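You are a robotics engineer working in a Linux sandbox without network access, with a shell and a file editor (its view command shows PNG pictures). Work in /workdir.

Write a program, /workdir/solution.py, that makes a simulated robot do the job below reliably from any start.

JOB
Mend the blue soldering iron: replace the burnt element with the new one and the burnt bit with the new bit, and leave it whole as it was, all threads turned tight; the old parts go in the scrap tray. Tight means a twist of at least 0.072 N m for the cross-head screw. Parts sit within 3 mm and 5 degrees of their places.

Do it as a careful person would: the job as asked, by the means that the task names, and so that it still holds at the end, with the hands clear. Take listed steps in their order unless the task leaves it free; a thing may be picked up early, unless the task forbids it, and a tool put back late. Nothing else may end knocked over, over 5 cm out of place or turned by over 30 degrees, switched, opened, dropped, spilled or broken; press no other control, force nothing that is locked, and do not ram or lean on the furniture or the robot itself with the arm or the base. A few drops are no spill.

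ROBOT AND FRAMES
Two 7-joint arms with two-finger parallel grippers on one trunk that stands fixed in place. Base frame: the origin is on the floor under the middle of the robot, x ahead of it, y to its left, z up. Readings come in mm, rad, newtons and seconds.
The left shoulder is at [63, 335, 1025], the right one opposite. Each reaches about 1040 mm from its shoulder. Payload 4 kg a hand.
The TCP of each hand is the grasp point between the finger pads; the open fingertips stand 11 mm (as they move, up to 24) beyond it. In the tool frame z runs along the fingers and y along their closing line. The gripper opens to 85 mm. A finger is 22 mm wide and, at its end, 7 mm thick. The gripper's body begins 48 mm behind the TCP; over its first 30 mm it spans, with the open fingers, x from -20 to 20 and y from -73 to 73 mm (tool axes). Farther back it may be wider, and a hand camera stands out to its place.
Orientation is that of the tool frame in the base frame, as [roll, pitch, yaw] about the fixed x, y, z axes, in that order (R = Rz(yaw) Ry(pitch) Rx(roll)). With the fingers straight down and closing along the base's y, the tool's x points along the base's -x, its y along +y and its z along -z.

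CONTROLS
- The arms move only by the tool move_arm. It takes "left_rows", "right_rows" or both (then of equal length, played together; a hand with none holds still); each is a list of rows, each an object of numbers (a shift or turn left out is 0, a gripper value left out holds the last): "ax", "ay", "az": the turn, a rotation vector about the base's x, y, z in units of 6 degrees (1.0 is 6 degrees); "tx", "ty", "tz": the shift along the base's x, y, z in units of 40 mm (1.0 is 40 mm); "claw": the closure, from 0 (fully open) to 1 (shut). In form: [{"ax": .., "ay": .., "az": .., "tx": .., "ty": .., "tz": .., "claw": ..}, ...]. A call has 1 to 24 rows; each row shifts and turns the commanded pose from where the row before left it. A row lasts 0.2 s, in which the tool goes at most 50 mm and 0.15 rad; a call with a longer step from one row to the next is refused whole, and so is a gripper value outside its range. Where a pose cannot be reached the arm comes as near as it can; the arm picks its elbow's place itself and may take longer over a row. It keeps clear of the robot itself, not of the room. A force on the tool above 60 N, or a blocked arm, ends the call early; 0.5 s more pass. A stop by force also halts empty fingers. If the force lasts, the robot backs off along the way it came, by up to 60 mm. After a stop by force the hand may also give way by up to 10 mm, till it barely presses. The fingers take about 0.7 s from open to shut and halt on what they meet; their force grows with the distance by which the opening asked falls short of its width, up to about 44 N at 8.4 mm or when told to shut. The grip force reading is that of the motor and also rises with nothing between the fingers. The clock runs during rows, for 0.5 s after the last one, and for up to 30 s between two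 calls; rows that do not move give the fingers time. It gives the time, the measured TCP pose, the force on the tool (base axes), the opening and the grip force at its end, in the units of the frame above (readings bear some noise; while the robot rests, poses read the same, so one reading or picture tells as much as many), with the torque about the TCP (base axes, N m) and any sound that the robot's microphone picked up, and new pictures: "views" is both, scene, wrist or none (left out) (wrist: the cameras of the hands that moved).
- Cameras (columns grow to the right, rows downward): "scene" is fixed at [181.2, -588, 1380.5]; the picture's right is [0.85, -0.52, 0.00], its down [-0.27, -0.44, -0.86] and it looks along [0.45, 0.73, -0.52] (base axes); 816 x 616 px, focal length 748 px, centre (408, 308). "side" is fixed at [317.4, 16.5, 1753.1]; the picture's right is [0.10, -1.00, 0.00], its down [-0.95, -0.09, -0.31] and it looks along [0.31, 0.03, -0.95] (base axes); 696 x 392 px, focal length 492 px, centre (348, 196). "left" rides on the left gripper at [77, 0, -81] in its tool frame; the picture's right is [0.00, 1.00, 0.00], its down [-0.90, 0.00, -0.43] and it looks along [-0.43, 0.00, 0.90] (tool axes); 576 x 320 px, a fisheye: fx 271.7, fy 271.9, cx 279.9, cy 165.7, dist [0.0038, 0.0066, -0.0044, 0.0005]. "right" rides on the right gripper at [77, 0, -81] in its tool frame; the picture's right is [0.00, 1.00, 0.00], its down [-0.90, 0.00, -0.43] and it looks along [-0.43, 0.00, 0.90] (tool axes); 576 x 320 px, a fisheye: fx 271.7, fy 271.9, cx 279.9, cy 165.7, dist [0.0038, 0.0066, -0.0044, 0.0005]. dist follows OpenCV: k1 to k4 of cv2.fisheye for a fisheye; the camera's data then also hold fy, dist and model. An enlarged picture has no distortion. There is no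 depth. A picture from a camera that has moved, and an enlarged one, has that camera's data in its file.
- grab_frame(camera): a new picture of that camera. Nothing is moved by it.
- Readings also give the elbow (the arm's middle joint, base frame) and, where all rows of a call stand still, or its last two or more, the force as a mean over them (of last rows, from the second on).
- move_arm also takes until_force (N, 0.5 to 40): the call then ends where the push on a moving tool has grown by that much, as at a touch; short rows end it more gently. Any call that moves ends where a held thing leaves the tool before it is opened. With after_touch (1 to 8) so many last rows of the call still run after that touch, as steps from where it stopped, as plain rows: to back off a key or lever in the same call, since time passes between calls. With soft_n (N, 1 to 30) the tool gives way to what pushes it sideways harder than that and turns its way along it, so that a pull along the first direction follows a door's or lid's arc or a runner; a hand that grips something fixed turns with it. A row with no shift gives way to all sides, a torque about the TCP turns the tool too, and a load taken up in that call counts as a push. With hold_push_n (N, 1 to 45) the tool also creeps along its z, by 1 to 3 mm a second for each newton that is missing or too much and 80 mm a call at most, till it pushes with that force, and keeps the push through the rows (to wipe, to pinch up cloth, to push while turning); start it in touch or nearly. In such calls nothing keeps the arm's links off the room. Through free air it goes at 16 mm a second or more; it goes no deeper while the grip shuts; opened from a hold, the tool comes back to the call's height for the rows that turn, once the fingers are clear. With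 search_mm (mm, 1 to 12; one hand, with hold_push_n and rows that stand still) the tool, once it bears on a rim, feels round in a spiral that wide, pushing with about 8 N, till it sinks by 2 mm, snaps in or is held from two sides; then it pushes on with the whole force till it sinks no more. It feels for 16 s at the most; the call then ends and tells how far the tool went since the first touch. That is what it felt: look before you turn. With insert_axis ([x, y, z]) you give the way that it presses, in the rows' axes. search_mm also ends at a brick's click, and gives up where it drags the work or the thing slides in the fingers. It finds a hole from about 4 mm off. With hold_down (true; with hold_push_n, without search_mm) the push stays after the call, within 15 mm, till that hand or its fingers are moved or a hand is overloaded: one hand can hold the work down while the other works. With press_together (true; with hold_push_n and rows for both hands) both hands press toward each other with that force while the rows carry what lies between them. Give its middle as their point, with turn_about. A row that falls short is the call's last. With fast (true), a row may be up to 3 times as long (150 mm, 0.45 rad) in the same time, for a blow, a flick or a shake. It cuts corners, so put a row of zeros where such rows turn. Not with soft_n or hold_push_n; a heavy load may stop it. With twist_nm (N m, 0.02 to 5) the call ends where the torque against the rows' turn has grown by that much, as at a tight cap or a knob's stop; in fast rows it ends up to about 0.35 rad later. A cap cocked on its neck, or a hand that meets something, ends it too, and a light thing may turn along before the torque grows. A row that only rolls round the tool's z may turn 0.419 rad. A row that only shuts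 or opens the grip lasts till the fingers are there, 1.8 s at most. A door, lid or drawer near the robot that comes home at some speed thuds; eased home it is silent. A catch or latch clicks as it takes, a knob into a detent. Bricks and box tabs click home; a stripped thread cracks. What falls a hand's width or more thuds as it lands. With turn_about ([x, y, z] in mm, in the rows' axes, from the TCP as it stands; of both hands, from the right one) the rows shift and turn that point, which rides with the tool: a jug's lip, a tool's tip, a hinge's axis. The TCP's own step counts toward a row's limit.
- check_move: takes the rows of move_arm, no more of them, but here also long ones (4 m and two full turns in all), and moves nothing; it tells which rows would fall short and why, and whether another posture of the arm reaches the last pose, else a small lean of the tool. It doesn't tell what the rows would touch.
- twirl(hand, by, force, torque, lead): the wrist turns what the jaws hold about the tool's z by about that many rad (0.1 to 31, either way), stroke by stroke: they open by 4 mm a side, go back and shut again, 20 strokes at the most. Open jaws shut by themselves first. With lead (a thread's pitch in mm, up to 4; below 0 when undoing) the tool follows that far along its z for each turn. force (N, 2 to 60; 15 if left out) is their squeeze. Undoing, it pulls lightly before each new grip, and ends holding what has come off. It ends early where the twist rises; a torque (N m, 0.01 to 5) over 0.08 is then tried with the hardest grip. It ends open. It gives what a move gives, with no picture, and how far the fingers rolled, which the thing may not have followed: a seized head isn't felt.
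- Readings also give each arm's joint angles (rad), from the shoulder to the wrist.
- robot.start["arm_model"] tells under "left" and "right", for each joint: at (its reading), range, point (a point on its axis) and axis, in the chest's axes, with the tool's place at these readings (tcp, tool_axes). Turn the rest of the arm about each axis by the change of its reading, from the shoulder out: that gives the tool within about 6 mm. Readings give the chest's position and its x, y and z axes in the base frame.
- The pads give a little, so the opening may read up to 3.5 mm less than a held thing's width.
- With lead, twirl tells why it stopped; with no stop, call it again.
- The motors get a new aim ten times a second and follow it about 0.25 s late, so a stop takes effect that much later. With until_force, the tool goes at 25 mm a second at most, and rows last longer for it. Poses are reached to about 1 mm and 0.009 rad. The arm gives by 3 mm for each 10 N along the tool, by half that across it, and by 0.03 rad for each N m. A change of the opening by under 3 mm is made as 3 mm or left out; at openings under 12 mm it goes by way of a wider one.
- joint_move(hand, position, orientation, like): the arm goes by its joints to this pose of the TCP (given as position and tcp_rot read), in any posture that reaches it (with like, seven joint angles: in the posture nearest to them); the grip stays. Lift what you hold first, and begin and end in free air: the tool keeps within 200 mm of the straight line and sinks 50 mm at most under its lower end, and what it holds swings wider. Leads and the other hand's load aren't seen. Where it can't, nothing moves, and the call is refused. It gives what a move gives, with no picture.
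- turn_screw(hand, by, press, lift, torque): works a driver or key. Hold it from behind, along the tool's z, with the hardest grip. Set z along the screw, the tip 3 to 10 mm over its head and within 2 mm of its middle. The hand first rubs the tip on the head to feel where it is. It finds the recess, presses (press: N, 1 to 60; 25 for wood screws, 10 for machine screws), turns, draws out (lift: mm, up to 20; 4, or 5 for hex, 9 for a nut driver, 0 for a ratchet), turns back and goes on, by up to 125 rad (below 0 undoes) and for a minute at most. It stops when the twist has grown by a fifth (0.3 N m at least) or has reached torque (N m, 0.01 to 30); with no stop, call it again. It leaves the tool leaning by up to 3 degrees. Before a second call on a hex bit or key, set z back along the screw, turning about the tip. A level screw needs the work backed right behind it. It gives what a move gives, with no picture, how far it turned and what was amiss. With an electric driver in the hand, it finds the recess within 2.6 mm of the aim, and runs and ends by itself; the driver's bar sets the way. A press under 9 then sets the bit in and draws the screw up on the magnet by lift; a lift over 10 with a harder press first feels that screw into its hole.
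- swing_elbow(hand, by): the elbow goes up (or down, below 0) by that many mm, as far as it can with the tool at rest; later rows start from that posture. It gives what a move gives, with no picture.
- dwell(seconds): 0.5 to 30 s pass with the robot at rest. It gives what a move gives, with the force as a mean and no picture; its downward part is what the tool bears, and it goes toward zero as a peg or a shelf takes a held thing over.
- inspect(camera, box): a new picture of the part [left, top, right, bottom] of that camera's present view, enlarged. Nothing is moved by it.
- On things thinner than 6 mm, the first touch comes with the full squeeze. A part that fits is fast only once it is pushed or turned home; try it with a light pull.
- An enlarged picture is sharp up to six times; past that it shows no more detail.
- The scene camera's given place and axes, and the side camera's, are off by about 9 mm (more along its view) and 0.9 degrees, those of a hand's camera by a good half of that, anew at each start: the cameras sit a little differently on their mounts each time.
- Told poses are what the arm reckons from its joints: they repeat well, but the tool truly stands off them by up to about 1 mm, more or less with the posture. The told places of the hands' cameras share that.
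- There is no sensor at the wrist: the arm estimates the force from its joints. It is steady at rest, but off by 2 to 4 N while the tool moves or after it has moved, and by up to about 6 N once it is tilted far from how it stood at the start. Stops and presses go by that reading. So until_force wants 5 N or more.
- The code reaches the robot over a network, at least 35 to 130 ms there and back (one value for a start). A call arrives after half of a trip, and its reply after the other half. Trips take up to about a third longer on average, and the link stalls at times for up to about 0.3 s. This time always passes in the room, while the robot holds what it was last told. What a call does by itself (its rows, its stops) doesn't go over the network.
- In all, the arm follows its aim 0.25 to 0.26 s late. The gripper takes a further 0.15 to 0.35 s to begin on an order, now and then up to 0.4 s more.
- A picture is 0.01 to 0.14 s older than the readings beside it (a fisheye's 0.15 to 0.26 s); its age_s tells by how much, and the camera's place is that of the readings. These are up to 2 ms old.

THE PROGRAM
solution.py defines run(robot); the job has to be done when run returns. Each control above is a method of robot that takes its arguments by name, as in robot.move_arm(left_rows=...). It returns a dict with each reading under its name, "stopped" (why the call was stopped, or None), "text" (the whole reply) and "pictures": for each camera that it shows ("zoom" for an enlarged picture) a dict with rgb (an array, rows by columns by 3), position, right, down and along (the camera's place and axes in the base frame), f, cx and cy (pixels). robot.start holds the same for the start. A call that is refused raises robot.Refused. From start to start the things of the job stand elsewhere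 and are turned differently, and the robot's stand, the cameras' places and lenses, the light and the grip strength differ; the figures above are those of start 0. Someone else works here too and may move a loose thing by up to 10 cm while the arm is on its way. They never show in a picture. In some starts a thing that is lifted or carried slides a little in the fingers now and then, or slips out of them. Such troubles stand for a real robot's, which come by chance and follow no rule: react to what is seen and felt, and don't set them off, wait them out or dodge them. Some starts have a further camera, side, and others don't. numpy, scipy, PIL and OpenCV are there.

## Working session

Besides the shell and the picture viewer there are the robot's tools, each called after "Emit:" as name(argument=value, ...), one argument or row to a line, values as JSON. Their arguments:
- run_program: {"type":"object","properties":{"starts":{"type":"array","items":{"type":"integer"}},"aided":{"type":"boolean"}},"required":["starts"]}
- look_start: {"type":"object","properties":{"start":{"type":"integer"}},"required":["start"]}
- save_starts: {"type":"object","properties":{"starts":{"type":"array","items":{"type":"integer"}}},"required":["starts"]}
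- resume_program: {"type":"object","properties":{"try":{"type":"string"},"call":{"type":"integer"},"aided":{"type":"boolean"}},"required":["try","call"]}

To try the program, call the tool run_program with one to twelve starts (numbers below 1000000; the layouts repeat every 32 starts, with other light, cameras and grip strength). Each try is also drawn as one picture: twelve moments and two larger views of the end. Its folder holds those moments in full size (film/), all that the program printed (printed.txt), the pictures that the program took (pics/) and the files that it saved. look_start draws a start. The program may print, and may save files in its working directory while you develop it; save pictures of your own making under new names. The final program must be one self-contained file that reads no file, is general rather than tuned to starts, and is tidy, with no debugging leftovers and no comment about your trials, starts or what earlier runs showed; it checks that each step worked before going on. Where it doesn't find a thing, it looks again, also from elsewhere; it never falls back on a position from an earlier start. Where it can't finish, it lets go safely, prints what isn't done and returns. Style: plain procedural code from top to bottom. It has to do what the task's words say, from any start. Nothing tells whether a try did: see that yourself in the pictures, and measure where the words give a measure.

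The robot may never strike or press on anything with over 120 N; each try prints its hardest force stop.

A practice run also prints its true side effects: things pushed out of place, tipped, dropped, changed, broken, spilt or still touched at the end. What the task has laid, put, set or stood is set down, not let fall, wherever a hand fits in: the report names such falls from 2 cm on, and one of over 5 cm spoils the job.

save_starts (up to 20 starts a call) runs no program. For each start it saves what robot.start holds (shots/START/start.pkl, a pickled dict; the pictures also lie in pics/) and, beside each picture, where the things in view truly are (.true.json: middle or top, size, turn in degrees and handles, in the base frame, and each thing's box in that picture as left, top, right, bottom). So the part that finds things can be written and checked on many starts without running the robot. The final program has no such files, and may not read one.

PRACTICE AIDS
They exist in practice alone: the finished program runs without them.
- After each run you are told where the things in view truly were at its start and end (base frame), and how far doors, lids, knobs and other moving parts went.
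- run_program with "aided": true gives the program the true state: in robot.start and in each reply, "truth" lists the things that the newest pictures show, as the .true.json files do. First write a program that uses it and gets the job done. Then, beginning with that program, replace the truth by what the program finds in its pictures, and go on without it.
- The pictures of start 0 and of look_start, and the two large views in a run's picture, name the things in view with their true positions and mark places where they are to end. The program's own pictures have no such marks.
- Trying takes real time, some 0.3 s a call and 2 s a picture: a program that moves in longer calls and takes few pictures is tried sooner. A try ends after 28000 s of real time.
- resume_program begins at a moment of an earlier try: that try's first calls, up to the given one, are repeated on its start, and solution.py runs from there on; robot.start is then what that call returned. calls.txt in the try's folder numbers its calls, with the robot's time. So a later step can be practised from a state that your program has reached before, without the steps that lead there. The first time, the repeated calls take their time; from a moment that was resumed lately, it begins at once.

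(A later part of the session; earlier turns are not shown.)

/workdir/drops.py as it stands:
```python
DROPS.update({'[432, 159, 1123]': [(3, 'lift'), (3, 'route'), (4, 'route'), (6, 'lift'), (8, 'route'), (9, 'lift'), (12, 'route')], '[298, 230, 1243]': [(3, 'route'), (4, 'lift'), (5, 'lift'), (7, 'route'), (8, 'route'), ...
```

```bash
cd /workdir && ls && wc -l src/*.py && cat mk.sh && cat src/p1.py
```

```text
cal0.py
cal1.py
cal2.py
dims.py
drops.py
e.py
ed.py
kin.py
lg.sh
lib0.py
mk.sh
mkdrops.py
off.py
offall.py
pics
runs
sh.py
shots
solution.py
src
start0
t1.py
t2.py
t_absent.py
t_aim.py
t_aim2.py
t_balls.py
t_cam.py
t_ch.py
t_drop.py
t_h.py
t_h2.py
t_hand.py
t_hv.py
t_nov.py
t_r.py
t_reach.py
t_ref.py
t_refit.py
t_search.py
t_sh.py
t_spin.py
t_st.py
t_stand.py
t_tip.py
t_tool.py
t_tool2.py
t_way.py
th.py
tmp
tools_sheet.py
vc.py
vf.py
vis0.py
vz.py
  164 src/dev.py
  366 src/p1.py
   61 src/p2.py
   36 src/p3.py
  301 src/p4.py
   60 src/p5.py
  173 src/p6.py
  258 src/p7.py
  186 src/p8.py
  110 src/p9.py
 1715 total
#!/bin/bash
# usage: mk.sh LAST "SKIP" "RESUME"
cd /workdir
cat src/p[1-9].py src/dev.py > solution.py
cat drops.py >> solution.py; echo "LAST=${1:-99}; SKIP=[${2}]; RESUME=${3:-None}" >> solution.py
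python -c "import ast;ast.parse(open('/workdir/solution.py').read())" && wc -l solution.py
"""Mend the soldering iron: change its element and its bit.

Lengths are in mm. A pose is a pair (position, rotation matrix). The frame of a
round part has its origin at the part's foot and its z along the part's axis.
"""
import contextlib
import functools
import itertools
import time

import cv2
import numpy as np
from scipy.optimize import least_squares
from scipy.spatial.transform import Rotation

X, Y, UP = np.eye(3)
HANDS = ("left", "right")
SIDE = {"left": 1, "right": -1}

state = {}      # the robot, its last reading, the cameras' mounts, the bench's height
things = {}     # name -> pose in the base frame, as last seen or set down
hosts = {}      # name -> the thing that it sits on or in
held = {}       # hand -> (name, pose in the tool frame)
homes = {}      # name -> the pose that it was first taken from
decoys = []     # places where something else looks like a small part


class Failed(Exception):
    """A step did not work."""


class NoWay(Failed):
    """An arm cannot get to a place."""


class Dropped(Failed):
    """A thing has left the fingers; the arguments are its name and the place."""


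def kind_of(name):
    return name.split()[-1]


def other_hand(hand):
    return HANDS[hand == "left"]


# ---------------------------------------------------------------- geometry

def unit(v):
    return v / np.linalg.norm(v, axis=-1, keepdims=True)


def turn(vector):
    return Rotation.from_rotvec(vector).as_matrix()


def turn_between(a, b):
    return Rotation.from_matrix(b @ np.swapaxes(a, -1, -2)).as_rotvec()


def about(axis, degrees):
    return turn(axis * np.radians(degrees))


def heading(degrees):
    return about(UP, degrees) @ X


def bearing(v):
    return np.degrees(np.arctan2(v[1], v[0]))


def join(a, b):
    return a[0] + a[1] @ b[0], a[1] @ b[1]


def invert(a):
    return -a[1].T @ a[0], a[1].T


def place(frame, points):
    return np.asarray(points, float) @ frame[1].T + frame[0]


def shifted(frame, shift):
    return frame[0] + shift, frame[1]


def backed(tool, distance):
    return shifted(tool, -distance * tool[1][:, 2])


def spun(frame, degrees):
    return frame[0], frame[1] @ about(UP, degrees)


def close(a, b, distance, degrees):
    return np.linalg.norm(a[0] - b[0]) < distance and np.linalg.norm(turn_between(a[1], b[1])) < np.radians(degrees)


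def tool_axes(side, tilt):
    """The tool leans by tilt from straight down, its wrist toward the bearing side, its camera on top."""
    return about(UP, side) @ about(Y, tilt + 180)


# ---------------------------------------------------------------- readings and plain moves

def call(name, **args):
    reply = getattr(state["robot"], name)(**args)
    if "left_position" in reply:
        state["now"] = reply
    return reply


def reading(hand, name):
    return np.array(state["now"][hand + "_" + name], float)


def pose(hand):
    return reading(hand, "position"), Rotation.from_euler("xyz", reading(hand, "tcp_rot")).as_matrix()


def width(hand):
    return float(reading(hand, "gripper_width"))


def fingertip(opening):
    """How far the fingertips stand beyond the TCP."""
    return np.sqrt(57.5 ** 2 - (opening / 2 - 5.7) ** 2) - 33


def row(shift=(0, 0, 0), spin=(0, 0, 0)):
    values = np.r_[np.asarray(shift) / 40, np.degrees(spin) / 6]
    return dict(zip(("tx", "ty", "tz", "ax", "ay", "az"), values.tolist()))


def check_grip(hand, stopped=None):
    if hand in held and "left the tool" in (stopped or ""):
        set_fingers(hand, 0)
    if hand in held and width(hand) < 3:
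        name, grasp = held.pop(hand)
        raise Dropped(name, join(pose(hand), grasp)[0])


def play(hand, rows, **how):
    """Run rows; tell why they were stopped, if they were."""
    for first in range(0, len(rows), 24):
        stopped = call("move_arm", **{hand + "_rows": rows[first:first + 24]}, **how)["stopped"]
        check_grip(hand, stopped)
        if stopped:
            return stopped
    return None


def shift_by(hand, shift, step=30, **how):
    count = int(np.linalg.norm(shift) / step) + 1
    return play(hand, [row(np.asarray(shift) / count)] * count, **how)


def move_to(hand, goal, step=30, **how):
    start = pose(hand)
    shift, spin = goal[0] - start[0], turn_between(start[1], goal[1])
    count = int(max(np.linalg.norm(shift) / step, np.linalg.norm(spin) / 0.14)) + 1
    return play(hand, [row(shift / count, spin / count)] * count, **how)


def settle(hand, point, goal, within=0.5, tries=4):
    """Nudge the tool until a point of the tool frame is at the goal."""
    for _ in range(tries):
        miss = goal - place(pose(hand), point)
        if np.linalg.norm(miss) < within:
            break
        shift_by(hand, 0.85 * miss)


def set_fingers(hand, opening):
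    call("move_arm", **{hand + "_rows": [{"claw": float(np.clip(1 - opening / 85, 0, 1))}]})


# ---------------------------------------------------------------- the arm's model

def chain(hand, angles):
    """Tool poses, joint points and joint axes for many sets of joint angles."""
    model = state["arms"][hand]
    axes = np.tile(np.array(state["now"]["chest axes"]).T, (len(angles), 1, 1))
    origin = np.tile(state["now"]["chest position"], (len(angles), 1))
    points, hinges = [], []
    for k in range(7):
        point, hinge = np.array(model["point"][k]), unit(np.array(model["axis"][k]))
        points.append(axes @ point + origin)
        hinges.append(axes @ hinge)
        axes = axes @ turn(np.outer(angles[:, k] - model["at"][k], hinge))
        origin = points[-1] - axes @ point
    return (axes @ model["tcp"] + origin, axes @ np.array(model["tool_axes"]).T,
            np.stack(points, 1), np.stack(hinges, 1))


def solve_joints(hand, angles, position, axes, rounds):
    """Damped inverse kinematics; gives the angles, the miss in mm and the nearness to a singular posture."""
    low, high = np.array(state["arms"][hand]["range"]).T
    for _ in range(rounds):
        at, facing, points, hinges = chain(hand, angles)
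        miss = np.hstack([(position - at) / 300, turn_between(facing, axes)])
        rates = np.concatenate([np.cross(hinges, at[:, None] - points) / 300, hinges], 2)
        gram = np.swapaxes(rates, 1, 2) @ rates
        step = (rates @ np.linalg.solve(gram + 1e-3 * np.eye(6), miss[..., None]))[..., 0]
        step /= np.maximum(1, np.abs(step).max(1, keepdims=True) / 0.5)
        angles = np.clip(angles + step, low + 0.06, high - 0.06)
    return angles, 300 * np.linalg.norm(miss, axis=1), np.sqrt(np.abs(np.linalg.eigvalsh(gram)[:, 0]))


def arm_balls(hand, angles, opening):
    """Balls that cover the hand and the forearm: their middles and radii."""
    at, facing, points, _ = chain(hand, angles)
    tip, half = fingertip(opening), opening / 2
    balls = [(77, 0, -100, 25), (50, 0, -125, 25), (0, 0, -70, 25)]
    balls += [(0, 0, z, 40) for z in (-120, -155, -195, -235, -275)] + [(0, 0, -310, 58)]
    for s in (-1, 1):
        balls += [(-43, 9 * s, -92, 12), (-43, 9 * s, -110, 12), (56, 27 * s, -154, 22)]
        balls += [(x, s * (half + y), tip - z, 0) for x in (-11, 11) for y, z in ((0, 2), (7, 2), (10, 18), (16, 38))]
        balls += [(x, s * half * share, tip - 2, 0) for x in (-11, 11) for share in (0.2, 0.5, 0.75)]      # between the fingers
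        balls += [(0, s * (half + 12), tip - 55, 17), (0, s * (half / 3 + 40), -63, 21)]
    balls = np.array(balls)
    middles = at[:, None] + balls[:, :3] @ np.swapaxes(facing, 1, 2)
    forearm = [points[:, 5] + (points[:, 3] - points[:, 5]) * f for f in (0.2, 0.4, 0.6, 0.8, 1)]
    return np.concatenate([middles, np.stack(forearm, 1)], 1), np.r_[balls[:, 3], [55] * 5]


def gaps(middles, radii, skip=(), bench=True):
    """The room that each ball has from the bench and from the known things on it."""
    room = middles[..., 2] - (state["bench"] if bench else 0)
    for name, frame in things.items():
        if name in skip:
            continue
        for a, b, radius, top in BULK[kind_of(name)]:
            a, b = place(frame, [a, b])
            run = (b - a)[:2]
            off = middles[..., :2] - a[:2]
            off = off - np.clip(off @ run / (run @ run + 1e-9), 0, 1)[..., None] * run
            out, over = np.linalg.norm(off, axis=-1) - radius, middles[..., 2] - max(a[2], b[2]) - top
            room = np.minimum(room, np.hypot(np.maximum(out, 0), np.maximum(over, 0))
                              + np.minimum(np.maximum(out, over), 0))
    return room - radii


def load_balls(hand, angles):
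    """Balls that cover what the hand holds."""
    if hand not in held:
        return np.empty((len(angles), 0, 3)), np.empty(0)
    name, grasp = held[hand]
    at, facing, _, _ = chain(hand, angles)
    balls = np.array([(*end, radius) for a, b, radius, _ in BULK[kind_of(name)] for end in np.linspace(a, b, 5)])
    return at[:, None] + place(grasp, balls[:, :3]) @ np.swapaxes(facing, 1, 2), balls[:, 3]


def clearance(hand, angles, opening, skip=(), loaded=False):
    """The least room of the arm, and if loaded of what it holds, in each posture."""
    middles, radii = arm_balls(hand, angles, opening)
    room = (gaps(middles, radii, skip) - np.minimum(radii, 30) / 3).min(1)
    middles, radii = middles[:, radii > 20], radii[radii > 20]
    if loaded and hand in held:
        load = load_balls(hand, angles)
        room = np.minimum(room, gaps(*load, skip).min(1))
        middles, radii = np.concatenate([middles, load[0]], 1), np.r_[radii, load[1]]
    other = other_hand(hand)
    posture = reading(other, "joint angles")[None]
    for theirs, their_radii in (arm_balls(other, posture, width(other)), load_balls(other, posture)):
        apart = np.linalg.norm(middles[:, :, None] - theirs[0], axis=-1) - radii[:, None] - their_radii
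        room = np.minimum(room, apart.min((1, 2), initial=1e3) - 10)
    return room


def rate_routes(hand, routes, opening, skip=()):
    """For each route, a list of tool poses: its cost and the best posture to begin it in."""
    here = reading(hand, "joint angles")
    seeds = [here] + [[here[0] / 2, 0.6, 0, 1.5, roll, pitch, spin] for roll, pitch in ((0, 1), (0, -0.6), (1.5, 1), (-1.5, 1))
                      for spin in (-2, 0, 2)]
    positions = np.repeat([[p for p, _ in route] for route in routes], len(seeds), 0)
    axes = np.repeat([[a for _, a in route] for route in routes], len(seeds), 0)
    low, high = np.array(state["arms"][hand]["range"]).T
    first = angles = solve_joints(hand, np.tile(seeds, (len(routes), 1)), positions[:, 0], axes[:, 0], 20)[0]
    worst = np.zeros(len(angles))
    for k in range(positions.shape[1]):
        angles, miss, ease = solve_joints(hand, angles, positions[:, k], axes[:, k], 5)
        margin = np.minimum(angles - low, high - angles).min(1)
        room = clearance(hand, angles, opening, skip)
        worst = np.maximum(worst, 10 * np.maximum(miss - 0.5, 0) + 20 * np.maximum(0.3 - margin, 0)
                           + 60 * np.maximum(0.12 - ease, 0) + 10 * np.maximum(0.5 - room, 0)
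                           + 0.15 * np.maximum(12 - room, 0) + np.maximum(np.abs(angles[:, 2]) - 0.8, 0))
    cost = (worst + 0.3 * np.abs(first - here).max(1)).reshape(len(routes), -1)
    return cost.min(1), first.reshape(len(routes), -1, 7)[np.arange(len(routes)), cost.argmin(1)]


def ways_between(hand, ends, attempt):
    """Ways from one posture to another, as lists of postures: the straight one, raised ones, then random ones."""
    if attempt < 2:
        yield ends
    dice = np.random.default_rng(attempt)
    raised = (100, 0), (160, 0), (220, 0), (290, 0), (290, 80), (360, 60), (360, 160)
    detours = [(count, height, back, 0) for height, back in raised[2 * max(attempt - 1, 0):] for count in (2, 4)]
    for count, height, back, scatter in detours + [(4, *dice.uniform((150, 0), (400, 180)), 0.25) for _ in range(80)]:
        knots = np.linspace(*ends, count) + scatter * dice.normal(size=(count, 7)) * np.r_[0.3, [1] * (count - 2), 0.3][:, None]
        at, facing, points, _ = chain(hand, knots)
        at += back * unit((points[:, 1] - at) * (1, 1, 0))
        at[:, 2] = np.maximum(at[:, 2], state["bench"] + height)
        yield np.vstack([ends[0], solve_joints(hand, knots, at, facing, 10)[0], ends[1]])


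def plan_way(hand, goal, attempt):
    """Postures up to the goal on the first way that has enough room; near its ends less will do."""
    ends = np.array([reading(hand, "joint angles"), goal])
    end_points, end_rooms = chain(hand, ends)[0], clearance(hand, ends, width(hand), loaded=True) - 2
    best = -np.inf, -np.inf, None
    for way in ways_between(hand, ends, attempt):
        postures = np.vstack([np.linspace(a, b, 25) for a, b in zip(way, way[1:])])
        rooms = clearance(hand, postures, width(hand), loaded=True)
        wanted = (end_rooms + 0.2 * np.linalg.norm(chain(hand, postures)[0][:, None] - end_points, axis=2)).min(1)
        best = max(best, ((rooms - np.minimum(wanted, 25)).min(), rooms.min(), way), key=lambda each: each[0])
        if best[0] >= 0:
            break
    _, room, way = best
    if room < min(*end_rooms, 3):
        return []
    stride = 1 / (1 + attempt % 2)
    return [angles for a, b in zip(way, way[1:])
            for angles in np.linspace(a, b, int(np.ceil(np.abs(b - a)[:6].max() / stride - 0.005)) + 1)[1:]]


def joint_step(hand, angles):
    """Go by the joints to a posture nearby; tell whether the arm got there."""
    at, facing, _, _ = chain(hand, angles[None])
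    try:
        stopped = call("joint_move", hand=hand, position=at[0].tolist(), like=angles.tolist(),
                       orientation=Rotation.from_matrix(facing[0]).as_euler("xyz").tolist())["stopped"]
    except state["robot"].Refused:
        return False
    check_grip(hand, stopped)
    return not stopped


def travel(hand, goal):
    """Go to a posture, on another way if need be; tell whether the arm got there."""
    for attempt in range(5):
        if np.abs(reading(hand, "joint angles") - goal).max() < 0.005:
            return True
        way = plan_way(hand, goal, attempt)
        if way and all(joint_step(hand, angles) for angles in way):
            return True
    return False


def begin_route(hand, routes, opening, skip=(), extra=0):
    """Choose the best of the routes, go to its first pose and give its number."""
    costs, postures = rate_routes(hand, routes, opening, skip)
    for best in np.argsort(costs + extra)[:3]:
        if costs[best] < 12 and travel(hand, postures[best]):
            return best
    raise NoWay("the %s hand finds no way to get there" % hand)


def park(hand):
    if np.linalg.norm(pose(hand)[0] - (380, 430 * SIDE[hand], state["bench"] + 380)) < 20:
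        return
    begin_route(hand, [[(np.array([380, 430 * SIDE[hand], state["bench"] + 380]), tool_axes(side, 10))]
                       for side in (120, 180, 240)], width(hand))
```

```bash
cd /workdir && cat src/p2.py src/p3.py
```

```text
# ---------------------------------------------------------------- the things' shapes

def rectangle(length, breadth, z, corner=0):
    x, y = length / 2, breadth / 2
    return ([((corner - x, s * y, z), (x - corner, s * y, z)) for s in (-1, 1)]
            + [((s * x, corner - y, z), (s * x, y - corner, z)) for s in (-1, 1)])


def ring(z, radius, bearings):
    return [(*(22 * heading(b))[:2], z, radius) for b in bearings]


# Colours as log(red / green), log(green / blue) and how far they may be off.
COLOURS = {"yellow": (0.21, 1.04, 0.5), "red": (0.7, 0.24, 0.33), "wood": (0.25, 0.45, 0.2), "orange": (0.42, 0.35, 0.2),
           "grey": (0.04, 0.06, 0.15)}
# profile: the round wall as (z, radius); rims: circles as (x, y, z, radius); edges: straight lines;
# spot: a point near its middle; size: how far it reaches from there; grain: the size of its telling features;
# rests: ways to rest on the bench as (tilt, height of the spot, colour of the spot).
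SHAPES = {
    "screw": {"profile": [(0, 2.5), (9.5, 2.5), (9.5, 4.5), (19, 4.5)], "rims": [(0, 0, 19, 3.7), (0, 0, 9.5, 4.5), (0, 0, 0, 2.2)],
              "spot": (0, 0, 14), "size": 15, "grain": 1, "rests": [(90, 4.5, None)]},
    "head": {"rims": [(0, 0, 18.8, 2.8), (0, 0, 9.5, 4.5)]},
    "bit": {"profile": [(0, 4), (46.5, 4), (62, 0.8)], "rims": [(0, 0, 0, 4)],
            "spot": (0, 0, 50), "size": 45, "grain": 2.5, "rests": [(0, 50, None), (90, 4, None)]},
    "element": {"profile": [(0, 6), (11, 6), (11, 30), (12.5, 30), (12.5, 9.15), (99, 9.15)],
                "rims": [(0, 0, 12.5, 30), (0, 0, 11, 30), (0, 0, 12.5, 9.15), (0, 0, 99, 9.15), (0, 0, 99, 4.4)]
                + ring(12.5, 2.9, range(0, 360, 60)),
                "spot": (0, 0, 50), "size": 55, "grain": 4.5, "rests": [(0, 50, None), (103.5, 20, "grey")]},
    "driver": {"profile": [(1, 7), (4, 12.5), (7, 15.3), (11, 16.3), (50, 16.3), (62, 15.3), (79, 12.4), (85, 12), (94.5, 13.1),
                           (97.5, 12.7), (100.5, 11.5), (103.1, 8), (104, 3), (188.5, 3), (188.5, 2.55), (200.5, 2.55), (204, 0.9)],
               "rims": [(0, 0, 16, 16.3), (0, 0, 79, 12.4), (0, 0, 101, 11), (0, 0, 188.5, 3), (0, 0, 204, 0.9)],
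               "spot": (0, 0, 92), "size": 112, "grain": 5, "rests": [(91.8, 13, "orange")]},
    "iron": {"profile": [(-14, 30), (-2, 30)], "rims": [(0, 0, -2, 30), (0, 0, -14, 30)],
             "spot": (0, 0, 0), "size": 40, "grain": 5, "rests": [(0, 142, None)]},
    "tray": {"edges": rectangle(160, 120, 25, 10), "spot": (0, 0, 4), "size": 100, "grain": 6, "rests": [(0, 4, "yellow")]},
    "rack": {"edges": rectangle(160, 50, 22), "rims": [(x, 0, 22, 2.7) for x in (-60, -30, 0)] + [(52, 0, 22, 7.1)],
             "spot": (15, 0, 22), "size": 90, "grain": 5, "rests": [(0, 22, "red")]},
    "spares": {"edges": rectangle(140, 50, 22), "rims": [(-30, 0, 22, 7.3), (45, 0, 22, 5)],
               "spot": (0, 0, 22), "size": 75, "grain": 5, "rests": [(0, 22, "wood")]},
    "pivot": {},
    "pad": {"edges": [((0, y, -15), (0, y, 15)) for y in (-2.5, 2.5)] + [((0, -2, z), (0, 2, z)) for z in (-17, 17)] * 2},
}
THICKNESS = {"screw": 9, "bit": 8, "element": 18, "driver": 27}
# Room that a thing takes up: walls from a to b in its frame, their half width and their height above the line.
BULK = {
    "screw": [((0, 0, 3), (0, 0, 15), 4.5, 4)],
    "bit": [((0, 0, 4), (0, 0, 58), 4, 4)],
    "element": [((0, 0, 9), (0, 0, 90), 11, 9)] + [((0, 0, 11), 21 * heading(b) + 11 * UP, 9, 1) for b in range(0, 360, 45)],
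    "driver": [((0, 0, 17), (0, 0, 87), 17, 17), ((0, 0, 100), (0, 0, 201), 3, 3)],
    "iron": [((0, 0, 0), (0, 0, 0), 30, 0), ((32, -8, 0), (32, 8, 0), 11, -78), ((0, -20, 0), (0, -36, 0), 8, -78)]
    + [((x, -32, 0), (x, 32, 0), 27, -136) for x in (-10, 15, 40)]
    + [((x, -300, 0), (x, 140, 0), 30, top) for x, top in ((255, -75), (290, 0), (330, 125))],      # with the leaflet behind it
    "tray": [(a, b, 3, 28) for a, b in rectangle(154, 114, 0)],
    "rack": [((-60, 0, 0), (60, 0, 0), 28, 22)],
    "spares": [((-50, 0, 0), (50, 0, 0), 28, 22)],
}
# Flat tops that a loose part may come to rest on: middle and half size in the thing's frame, height over the bench.
TOPS = {"iron": ((15, 0), (50, 55), 6), "tray": ((0, 0), (77, 57), 4), "rack": ((0, 0), (80, 25), 22),
        "spares": ((0, 0), (70, 25), 22)}


# ---------------------------------------------------------------- pictures

MOUNT = np.array([77.0, 0, -81]), about(Y, -25.42) @ about(UP, 90)


def snap(hand, box):
    """An enlarged picture from a hand's camera, taken at rest."""
    time.sleep(0.3)
    picture = call("inspect", camera=hand, box=[int(v) for v in box])["pictures"]["zoom"]
    return {"hand": hand, "tool": pose(hand), "opening": width(hand), "rgb": picture["rgb"],
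            "f": picture["f"], "centre": np.array([picture["cx"], picture["cy"]]) - 0.5}


def look(hand, point, reach):
    """A picture of all that lies within reach of a point."""
    seen = place(invert(join(pose(hand), state["mounts"][hand])), point)
    aside = np.hypot(*seen[:2]) + 1e-6
    middle = 272 * np.arctan2(aside, seen[2]) * seen[:2] / aside + (280, 166)
    half = np.clip(272 * reach / np.linalg.norm(seen), 27, 159)
    middle = np.clip(middle, (half + 90, half), (470 - half, 320 - half))
    return snap(hand, np.r_[middle - half, middle + half])


def camera(view):
    return join(view["tool"], state["mounts"][view["hand"]])


def project(view, points):
    seen = place(invert(camera(view)), points)
    return seen[..., :2] / np.maximum(seen[..., 2:], 1) * view["f"] + view["centre"]


def rays(view, pixels):
    return np.concatenate([(pixels - view["centre"]) / view["f"], np.ones_like(pixels[..., :1])], -1) @ camera(view)[1].T
```

```bash
cd /workdir && cat src/p4.py src/p5.py
```

```text
# ---------------------------------------------------------------- fitting shapes to pictures

@functools.lru_cache(None)
def sample_shape(kind, spacing):
    """Points and tangents on a shape's edges; heights, radii and slopes on its round wall."""
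    shape = SHAPES[kind]
    points, tangents, wall = [np.empty((0, 3))], [np.empty((0, 3))], [np.empty((0, 3))]
    for x, y, z, radius in shape.get("rims", ()):
        angles = np.linspace(0, 2 * np.pi, int(6 * radius / spacing + 12 / max(spacing, 2)), endpoint=False)
        out = np.c_[np.cos(angles), np.sin(angles), 0 * angles]
        points.append(out * radius + (x, y, z))
        tangents.append(np.cross(UP, out))
    for a, b in np.array(shape.get("edges", ()), float):
        points.append(np.linspace(a, b, 2 * int(np.linalg.norm(b - a) / spacing) + 3)[1::2])
        tangents.append(unit(b - a) + 0 * points[-1])
    profile = np.array(shape.get("profile", ()), float)
    for a, b in zip(profile, profile[1:]):
        if b[0] - a[0] > 2.5:
            steps = np.linspace(a, b, 2 * int((b[0] - a[0] + 4) / spacing) + 3)[1::2]
            wall.append(np.c_[steps, np.full(len(steps), (b[1] - a[1]) / (b[0] - a[0]))])
    return np.vstack(points), np.vstack(tangents), np.vstack(wall).T


def outline(view, kind, positions, axes, spacing):
    """For many poses of a shape: the points of its edges and silhouette, their pixels and the lines' normals there."""
    points, tangents, (z, radius, slope) = sample_shape(kind, spacing)
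    eye = ((camera(view)[0] - positions)[:, None] @ axes)[:, 0]
    cosine = (radius - slope * (z - eye[:, 2:])) / np.hypot(eye[:, :1], eye[:, 1:2])
    points, tangents = [np.tile(points, (len(eye), 1, 1))], [np.tile(tangents, (len(eye), 1, 1))]
    for sign in (-1, 1):
        angle = np.arctan2(eye[:, 1:2], eye[:, :1]) + sign * np.arccos(np.clip(cosine, -1, 1))
        out = np.stack([np.cos(angle), np.sin(angle), 0 * angle], -1)
        points.append(out * radius[:, None] + z[:, None] * UP)
        tangents.append((out * slope[:, None] + UP) * (np.abs(cosine) < 0.9)[..., None])
    points = np.concatenate(points, 1) @ np.swapaxes(axes, 1, 2) + positions[:, None]
    pixels = project(view, points)
    along = project(view, points + np.concatenate(tangents, 1) @ np.swapaxes(axes, 1, 2)) - pixels
    return points, pixels, along[..., ::-1] * (1, -1) / (np.linalg.norm(along, axis=-1, keepdims=True) + 1e-6)


def behind_fingers(view, points):
    start = place(invert(view["tool"]), points)
    way = state["mounts"][view["hand"]][0] - start
    tip, half = fingertip(view["opening"]), view["opening"] / 2
    hidden = np.zeros(points.shape[:-1], bool)
    for low, high in (((-11.6, half + 1, tip - 39), (11.6, half + 9, tip - 1)), ((-11.6, half + 8, tip - 39), (11.6, half + 17, tip - 7)),
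                      ((-21, half + 1, -90), (21, 76, tip - 39)), ((-38, 0, -120), (38, 45, -55))):
        for mirror in ((1, 1, 1), (1, -1, 1)):
            cuts = (np.array([low, high])[:, None] * mirror - start.reshape(-1, 3)) / (way.reshape(-1, 3) + 1e-9)
            hidden |= (np.maximum(cuts.min(0).max(1), 0) < np.minimum(cuts.max(0).min(1), 1)).reshape(hidden.shape)
    return hidden


def behind_part(view, points, kind, frame):
    if kind in ("rack", "spares"):
        return (np.abs(place(invert(frame), points)) < (68, 24, 21.5)).all(1)
    if "profile" not in SHAPES[kind]:
        return np.zeros(len(points), bool)
    z, radius = np.array(SHAPES[kind]["profile"], float).T
    start = place(invert(frame), points)
    way = place(invert(frame), camera(view)[0]) - start
    nearest = np.maximum(-(start * way)[:, :2].sum(1) / (way * way)[:, :2].sum(1), 0.003)
    shares = np.c_[(z - start[:, 2:]) / way[:, 2:], nearest]
    limit = np.c_[np.tile(radius, (len(points), 1)), np.interp(start[:, 2] + nearest * way[:, 2], z, radius, 0, 0)]
    out = np.linalg.norm(start[:, None, :2] + shares[..., None] * way[:, None, :2], axis=-1)
    return ((out < limit - 0.3) & (shares > 0.002) & (shares < 1)).any(1)


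def sample(image, pixels):
    flat = np.resize(np.clip(pixels, -9, 9999).astype(np.float32), (pixels.size // 2000 + 1, 1000, 2))
    values = cv2.remap(image, flat, None, cv2.INTER_LINEAR).reshape(-1, image.shape[2])
    return values[:pixels.size // 2].reshape(pixels.shape[:-1] + image.shape[2:])


def doubled(normals):
    return np.stack([normals[..., 0] ** 2 - normals[..., 1] ** 2, 2 * normals[..., 0] * normals[..., 1]], -1)


def blurred(view, blur):
    return cv2.GaussianBlur(view["rgb"].astype(np.float32), (0, 0), float(np.clip(blur, 1, 15)))


def edge_map(view, blur):
    """The direction of the picture's edges as a doubled angle, at a blur of so many pixels."""
    blur = 1.4 ** round(np.log(np.clip(blur, 1, 15)) / np.log(1.4))
    if blur not in view:
        gy, gx = np.gradient(np.sqrt(blurred(view, blur) + 10) * blur, axis=(0, 1))
        view[blur] = np.dstack([(gx * gx - gy * gy).sum(2), 2 * (gx * gy).sum(2)]) / ((gx * gx + gy * gy).sum(2, keepdims=True) + 0.5)
    return view[blur]


def carried(parts, frame):
    """The parts, moved as one body till the first has that pose."""
    return [(parts[0][0], frame)] + [(kind, join(frame, join(invert(parts[0][1]), own))) for kind, own in parts[1:]]


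def fit(views, parts, spread, move):
    """Better a move of the parts, so that their outline lies on the edges in the views; gives what refine gives."""
    origin = parts[0][1]
    others = [(kind_of(name), frame) for name, frame in things.items()]
    others += [(kind_of(name), join(pose(hand), grasp)) for hand, (name, grasp) in held.items()]
    others = [(kind, frame) for kind, frame in others if all(kind != k or np.linalg.norm(frame[0] - f[0]) > 25 for k, f in parts)]
    for reach in np.geomspace(1.5, 0.35, 6):
        frame = join(origin, (move[:3], turn(move[3:])))
        moved = carried(parts, frame)
        rates, offsets, weights, scales = [], [], [], []
        for view in views:
            lines = [outline(view, kind, f[0][None], f[1][None], 1.5) for kind, f in moved]
            points, pixels, normals = (np.vstack([line[k][0] for line in lines]) for k in range(3))
            shown = normals.any(1) & (pixels > 5).all(1) & (pixels < np.array(view["rgb"].shape[1::-1]) - 6).all(1)
            if parts[0][0] != "pad":
                shown &= ~behind_fingers(view, points)
            for kind, f in moved + others:
                shown &= ~behind_part(view, points, kind, f)
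            points, pixels, normals = points[shown], pixels[shown], normals[shown]
            if len(points) < 8:
                continue
            eye, facing = camera(view)
            zoom = view["f"] / ((points - eye) @ facing[:, 2])
            push = np.c_[normals, -((pixels - view["centre"]) * normals).sum(1) / view["f"]] @ facing.T
            offset, weight = nearest_edges(view, pixels, normals, max(2, reach * zoom.mean()))
            rates.append(np.c_[push @ origin[1], np.cross(points - frame[0], push) @ origin[1]])
            offsets.append(offset / zoom)
            weights.append(weight)
            scales.append(np.maximum(0.2, 0.8 / zoom))
        if not rates:
            return origin, 0
        rates, offsets, weights, scales = np.vstack(rates), np.hstack(offsets), np.hstack(weights), np.hstack(scales)
        step = np.zeros(6)
        for scale in np.geomspace(reach, reach / 4, 5):
            trust = weights / (1 + ((offsets - rates @ step) / np.maximum(scale, scales)) ** 2) ** 2 / (4 * scales) ** 2
            step = np.linalg.solve(rates.T @ (rates * trust[:, None]) + np.diag(spread ** -2), rates.T @ (trust * offsets) - move / spread ** 2)
        move = move + step
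    agree = weights @ (np.abs(offsets - rates @ step) < 1.5 * scales)
    return join(origin, (move[:3], turn(move[3:]))), agree / max(len(weights) + 10, 0.25 * len(shown))


def nearest_edges(view, pixels, normals, reach):
    """How far the best edge lies from each pixel along its normal, and how clear it is."""
    image, edges = blurred(view, 1), edge_map(view, 1)
    steps = np.arange(-reach - 1, reach + 1.01, 0.5)
    across = pixels[:, None] + normals[:, None] * steps[:, None]
    cut = sum(sample(image, across + k * normals[:, None, ::-1] * (1, -1)) for k in (-1.5, 0, 1.5)) / 3
    slope = np.linalg.norm(cut[:, 2:] - cut[:, :-2], axis=2) / np.sqrt(cut[:, 1:-1].mean(2) + 10)
    peak = (slope[:, 1:-1] >= slope[:, 2:]) & (slope[:, 1:-1] > slope[:, :-2])
    merit = np.sqrt(slope[:, 1:-1]) * peak * np.exp(-(steps[2:-2] / reach) ** 2)
    best, each = merit.argmax(1) + 1, np.arange(len(pixels))
    a, b, c = (slope[each, best + k] for k in (-1, 0, 1))
    offset = steps[best + 1] + np.clip(0.25 * (a - c) / np.minimum(a - 2 * b + c, -1e-6), -0.25, 0.25)
    straight = (unit(sample(edges, across[each, best + 1]) + 1e-9) * doubled(normals)).sum(1) > 0.7
    return offset, np.clip(b / 0.8, 0, 1) * peak.any(1) * straight


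def rate_poses(views, parts, positions, axes, slack, spacing):
    """How well edges run along the parts' outlines, to within slack, for many poses of the first part."""
    score = np.zeros(len(positions))
    for view in views:
        seen = np.flatnonzero((np.abs(project(view, positions) - 288) < 288 + 1e9 * (len(positions) < 999)).all(1))
        for some in np.array_split(seen, len(seen) // 3000 + 1) if len(seen) else ():
            edges = edge_map(view, 0.6 * slack * view["f"] / np.linalg.norm(positions[seen[::50]] - camera(view)[0], axis=1).mean())
            for kind, (offset, turned) in carried(parts, (np.zeros(3), np.eye(3))):
                _, pixels, normals = outline(view, kind, positions[some] + axes[some] @ offset, axes[some] @ turned, spacing)
                score[some] += (sample(edges, pixels) * doubled(normals)).sum((1, 2))
    return score


def refine(views, parts, spread):
    """Move parts as one body, by about spread (mm and degrees, in the first part's axes), onto the edges in the views.

    Gives the first part's pose and the share of the visible outline that lies on edges.
    """
    origin, dice = parts[0][1], np.random.default_rng(0)
    spread = np.maximum(spread, 1e-3) * np.repeat([1, np.pi / 180], 3)
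    moves, stride = np.zeros((1, 6)), 1.0
    for slack in np.geomspace(max(spread[:3].max() / 2, 0.6), 0.5, 3):
        moves = np.vstack([moves, moves[dice.integers(len(moves), size=500)] + dice.normal(size=(500, 6)) * stride])
        shifts, turns = np.split(moves * spread, 2, 1)
        score = rate_poses(views, parts, place(origin, shifts), origin[1] @ turn(turns), slack, max(3, 2 * slack))
        moves = moves[np.argsort(0.01 * score.max() * (moves ** 2).sum(1) - score)[:15]]
        stride *= 0.4
    return fit(views, parts, spread, moves[0] * spread)


def rate_colour(views, points, colour, blur):
    """Above 0 where the views mostly show that colour."""
    score = np.zeros(len(points))
    for view in views:
        rgb = sample(blurred(view, blur * view["f"] / np.linalg.norm(points - camera(view)[0], axis=1).mean()), project(view, points))
        off = np.linalg.norm(-np.diff(np.log(rgb + 5)) - COLOURS[colour][:2], axis=1) / COLOURS[colour][2]
        score += np.maximum(1 - off ** 2, -0.3) * (rgb.min(1) > 0) * ~behind_fingers(view, points)
    return score


def contrast(view, grid, grain, hidden=False):
    """How each place of a grid stands out from its surroundings in a view; not a number where it is hidden."""
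    zoom = view["f"] / np.linalg.norm(grid.mean((0, 1)) - camera(view)[0])
    rgb = sample(blurred(view, grain * zoom / 2), project(view, grid))
    shown = cv2.erode(((rgb.min(2) > 0) & ~(behind_fingers(view, grid) | hidden)).astype(np.float32), np.ones((5, 5)))
    levels = np.dstack([np.log(rgb + 10), np.ones_like(shown)]) * shown[..., None]
    fine, coarse = (cv2.GaussianBlur(levels, (0, 0), blur / grain) + 1e-6 for blur in (1.8, 8))
    return np.where(shown[..., None], fine / fine[..., 3:] - coarse / coarse[..., 3:], np.nan)


def rate_change(views, grid, grain, skip):
    """Above 0 where all the views show something that was not there at first and is no part of a known thing."""
    before = [contrast(view, grid, grain) for view in state["first views"]]
    changes, coarse = [], grid[::3, ::3]
    for view in views:
        way = camera(view)[0] - coarse
        room = np.min([gaps(coarse + way * rise / way[..., 2:], 0, skip) for rise in np.linspace(0, 15, 10) ** 2], 0)
        now = contrast(view, grid, grain, cv2.resize(room, grid.shape[1::-1]) < 1)
        changes += [np.linalg.norm(now - then, axis=2) for then in before]
    return np.nan_to_num(np.fmin.reduce(changes)) - 0.15


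@functools.lru_cache(None)
def screw_surface():
    """Points on a screw, about its middle; their normals; and whether they are on the thread."""
    profile = np.array([(0, 0), (0, 2.4), (9.5, 2.4), (9.5, 4.5), (18, 4.5), (19, 3.5), (19, 2.8), (16, 0)])
    out = np.array([heading(degrees) for degrees in range(0, 360, 5)])
    rings = [(z, radius, *unit(b - a)) for a, b in zip(profile, profile[1:])
             for z, radius in np.linspace(a, b, int(3 * np.linalg.norm(b - a)) + 2)]
    z, radius, rise, spread = np.repeat(rings, len(out), 0).T[..., None]
    out = np.tile(out, (len(rings), 1))
    return out * radius + (z - 9.5) * UP, out * rise - spread * UP, ((z < 9.5) & (rise > 0)).ravel()


def screw_image(axes, way):
    """How grey a screw looks from a direction, cast on the level of its middle at a pixel to the mm; and its mask."""
    points, normals, thread = screw_surface()
    points, halfway = points @ axes.T, unit(way + UP) @ axes
    facing = normals @ halfway
    facing[thread] = np.hypot(np.maximum(facing[thread], 0), 0.9 * halfway[2])
    grey = np.clip((facing - 0.6) / 0.3, -0.25, 1) * np.where(thread, 0.72, 1)
    order = np.argsort(points @ way)
    columns, rows = np.clip(2 * (points - np.outer(points[:, 2], way / way[2]))[order, :2] + 41, 0, 81).astype(int).T
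    image = np.zeros((82, 82, 2), np.float32)
    image[rows, columns] = np.c_[grey[order], np.ones_like(grey)]
    image, cover = cv2.split(cv2.resize(cv2.GaussianBlur(image, (0, 0), 1.2), (41, 41), interpolation=cv2.INTER_AREA))
    return image, cv2.dilate((cover > 0.3).astype(np.uint8), cv2.getStructuringElement(cv2.MORPH_ELLIPSE, (9, 9)))


def match_screw(views, grid, free, skip):
    """The likeliest pose of a loose screw on the free places of a grid, and its quality.

    Its edges are too faint to go by: only the faces that mirror the ceiling are grey, the others mirror the bench.
    """
    trusts = [cv2.dilate(rate_change([view], grid + 2.5 * UP, 1, skip).astype(np.float32), np.ones((13, 13))) for view in views]
    inner, found = np.s_[20:-20, 20:-20], []
    for tilt, height, yaws in ((0, 9.5, [0]), (180, 9.5, [0]), (90, 4.5, range(0, 360, 6))):
        middles = grid + height * UP
        greys = [np.sqrt(sample(blurred(view, 1), project(view, middles))) @ np.float32((-0.6, 0, 1)) for view in views]
        for axes in (about(UP, yaw) @ about(Y, tilt) for yaw in yaws):
            score = 0
            for view, grey, trust in zip(views, greys, trusts):
                image, mask = screw_image(axes, unit(camera(view)[0] - grid.mean((0, 1))))
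                match = cv2.matchTemplate(grey, image, cv2.TM_CCOEFF_NORMED, mask=mask)
                score += np.where(np.abs(match) < 0.99, match, 0) * np.clip(trust / 0.2, 0, 1)[inner] * (free & (grey != 0))[inner]
            found.append(((middles[inner].reshape(-1, 3)[score.argmax()] - 9.5 * axes[:, 2], axes), score.max() / len(views) - 0.15))
    return max(found, key=lambda each: each[1])


def search(views, parts, middle, reach, passed=()):
    """Find parts, the first of which rests on the bench within reach (x, y) of middle; gives its pose and the fit's quality.

    The places in passed and other known things of the same shape are passed over.
    """
    kind, shape = parts[0][0], SHAPES[parts[0][0]]
    spot, grain, found = np.array(shape["spot"], float), shape["grain"], [(None, 0)]
    itself = [name for name, frame in things.items() if frame is parts[0][1]]
    twins = [place(frame, spot) for name, frame in things.items() if kind_of(name) == kind and name not in itself]
    grid = np.dstack(np.meshgrid(*[np.arange(m - r, m + r, grain) for m, r in zip(middle, reach)], [state["bench"]]))
    for name in TOPS.keys() & things.keys() if kind in THICKNESS else ():
        offset, half, top = TOPS[name]
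        grid[(np.abs(place(invert(things[name]), grid)[..., :2] - offset) < half).all(2), 2] += top
    free = np.ones(grid.shape[:2], bool)
    for point in [*twins, *passed, *decoys * (grain < 3)]:
        free &= np.linalg.norm((grid - point)[..., :2], axis=2) > min(0.6 * shape["size"], 50)
    if kind == "screw":
        return match_screw(views, grid, free, itself)
    changed = rate_change(views, grid + 2.5 * UP, grain, itself)[free] if grain < 3 else None
    for tilt, height, colour in shape["rests"]:
        anchors = grid[free] + height * UP
        score = rate_colour(views, anchors, colour, grain / 3) if colour else changed
        if score is not None:
            anchors = anchors[np.argsort(-score)[:min(3000, (score > 0).sum())]]
        yaws = np.arange(0, 360, 100 * grain / shape["size"]) if colour or tilt == 90 else (0, 60)
        axes = np.tile([about(UP, yaw) @ about(Y, tilt) for yaw in yaws], (len(anchors), 1, 1))
        positions = np.repeat(anchors, len(yaws), 0) - axes @ spot
        keep = np.argsort(-rate_poses(views, parts, positions, axes, grain, 4 * grain))[:900]
        positions, axes = positions[keep], axes[keep]
        score = rate_poses(views, parts, positions, axes, 0.8 * grain, grain)
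        for _ in range(min(6, len(score))):
            guess = positions[score.argmax()], axes[score.argmax()]
            score[np.linalg.norm(positions - guess[0], axis=1) + 30 * np.linalg.norm(axes - guess[1], axis=(1, 2)) < 5 * grain] = -1e9
            near = sorted(views, key=lambda view: np.abs(project(view, place(guess, spot)) - (288, 230)).max())[:3]
            lean, spin = 3 * (tilt % 180 > 0), 15 if "profile" in shape else 3
            found.append(refine(near, carried(parts, guess), (grain / 1.5, grain / 1.5, 2, lean, lean, spin)))
    return max(found, key=lambda each: each[1])


# ---------------------------------------------------------------- calibrating the hands' cameras

def bench_matches(views):
    """Spots of the bench's grain that two views share, as (view, pixels, view, pixels)."""
    sift, found, pairs = cv2.SIFT_create(3000, contrastThreshold=0.005), [], []
    grid = np.dstack(np.meshgrid(np.arange(380, 880.0), np.arange(-650, 650.0), [state["bench"]]))
    for view in views:
        pixels = project(view, grid).astype(np.float32)
        flat = cv2.remap(cv2.cvtColor(view["rgb"], cv2.COLOR_RGB2GRAY), pixels, None, cv2.INTER_LINEAR)
        inside = (pixels > 5).all(2) & (pixels < (570, 350)).all(2)
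        keys, marks = sift.detectAndCompute(flat, inside.astype(np.uint8))
        spots = np.array([key.pt for key in keys]).reshape(-1, 2)
        if len(spots) > 15:
            found.append((view, spots, marks, project(view, np.c_[spots, 0 * spots[:, 0]] + grid[0, 0])))
    for a, b in itertools.combinations(found, 2):
        near = (np.linalg.norm(a[1][:, None] - b[1], axis=2) < 60).astype(np.uint8)
        same = [(m[0].queryIdx, m[0].trainIdx) for m in cv2.BFMatcher().knnMatch(a[2], b[2], 2, mask=near)
                if len(m) == 2 and m[0].distance < 0.7 * m[1].distance]
        if len(same) > 15:
            i, j = np.array(same).T
            good = cv2.findHomography(a[1][i], b[1][j], cv2.RANSAC, 1.0)[1].ravel() > 0
            if good.sum() > 15:
                pairs.append((a[0], a[3][i[good]], b[0], b[3][j[good]]))
    return pairs


def on_level(view, pixels, height):
    eye, ways = camera(view)[0], rays(view, pixels)
    return eye + ways * (height - eye[2]) / ways[..., 2:]


def find_pads(view):
    """Where the middle of the finger pads is seen, in the camera's axes, and where it is, in the tool's."""
    middle = np.array([11, 0, fingertip(view["opening"]) - 20.5])
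    frame = join(view["tool"], (middle, np.eye(3)))
    parts = [("pad", shifted(frame, frame[1][:, 1] * s * (view["opening"] / 2 + 4.1))) for s in (-1, 1)]
    found, quality = refine([view], parts, (1.5, 1, 3, 0, 0, 0))
    return place(invert(camera(view)), frame[0] + found[0] - parts[0][1][0]), middle, quality


def calibrate(hand, views, pad_views):
    """Find how the camera sits on the hand, from the bench's grain and the finger pads; gives the bench's height."""
    pairs, pads = bench_matches(views), []
    if len(pairs) < 3:
        raise Failed("the %s camera could not be calibrated" % hand)

    def misfit(x):
        mount = state["mounts"][hand] = MOUNT[0] + x[:3], about(x[3:6], 1) @ MOUNT[1]
        grain = [(on_level(a, p, x[6]) - on_level(b, q, x[6])).ravel() * (200 / (200 + len(p))) for a, p, b, q in pairs]
        fingers = [np.tile(place(mount, seen) - middle, 100) for seen, middle, quality in pads if quality > 0.35]
        return np.concatenate(grain + fingers + [x[:3] / 3])

    x = np.r_[np.zeros(6), state["bench"]]
    for _ in range(3):
        x = least_squares(misfit, x, loss="soft_l1", f_scale=0.5).x
        misfit(x)
        pads[:] = [find_pads(view) for view in pad_views]
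    return x[6]
```

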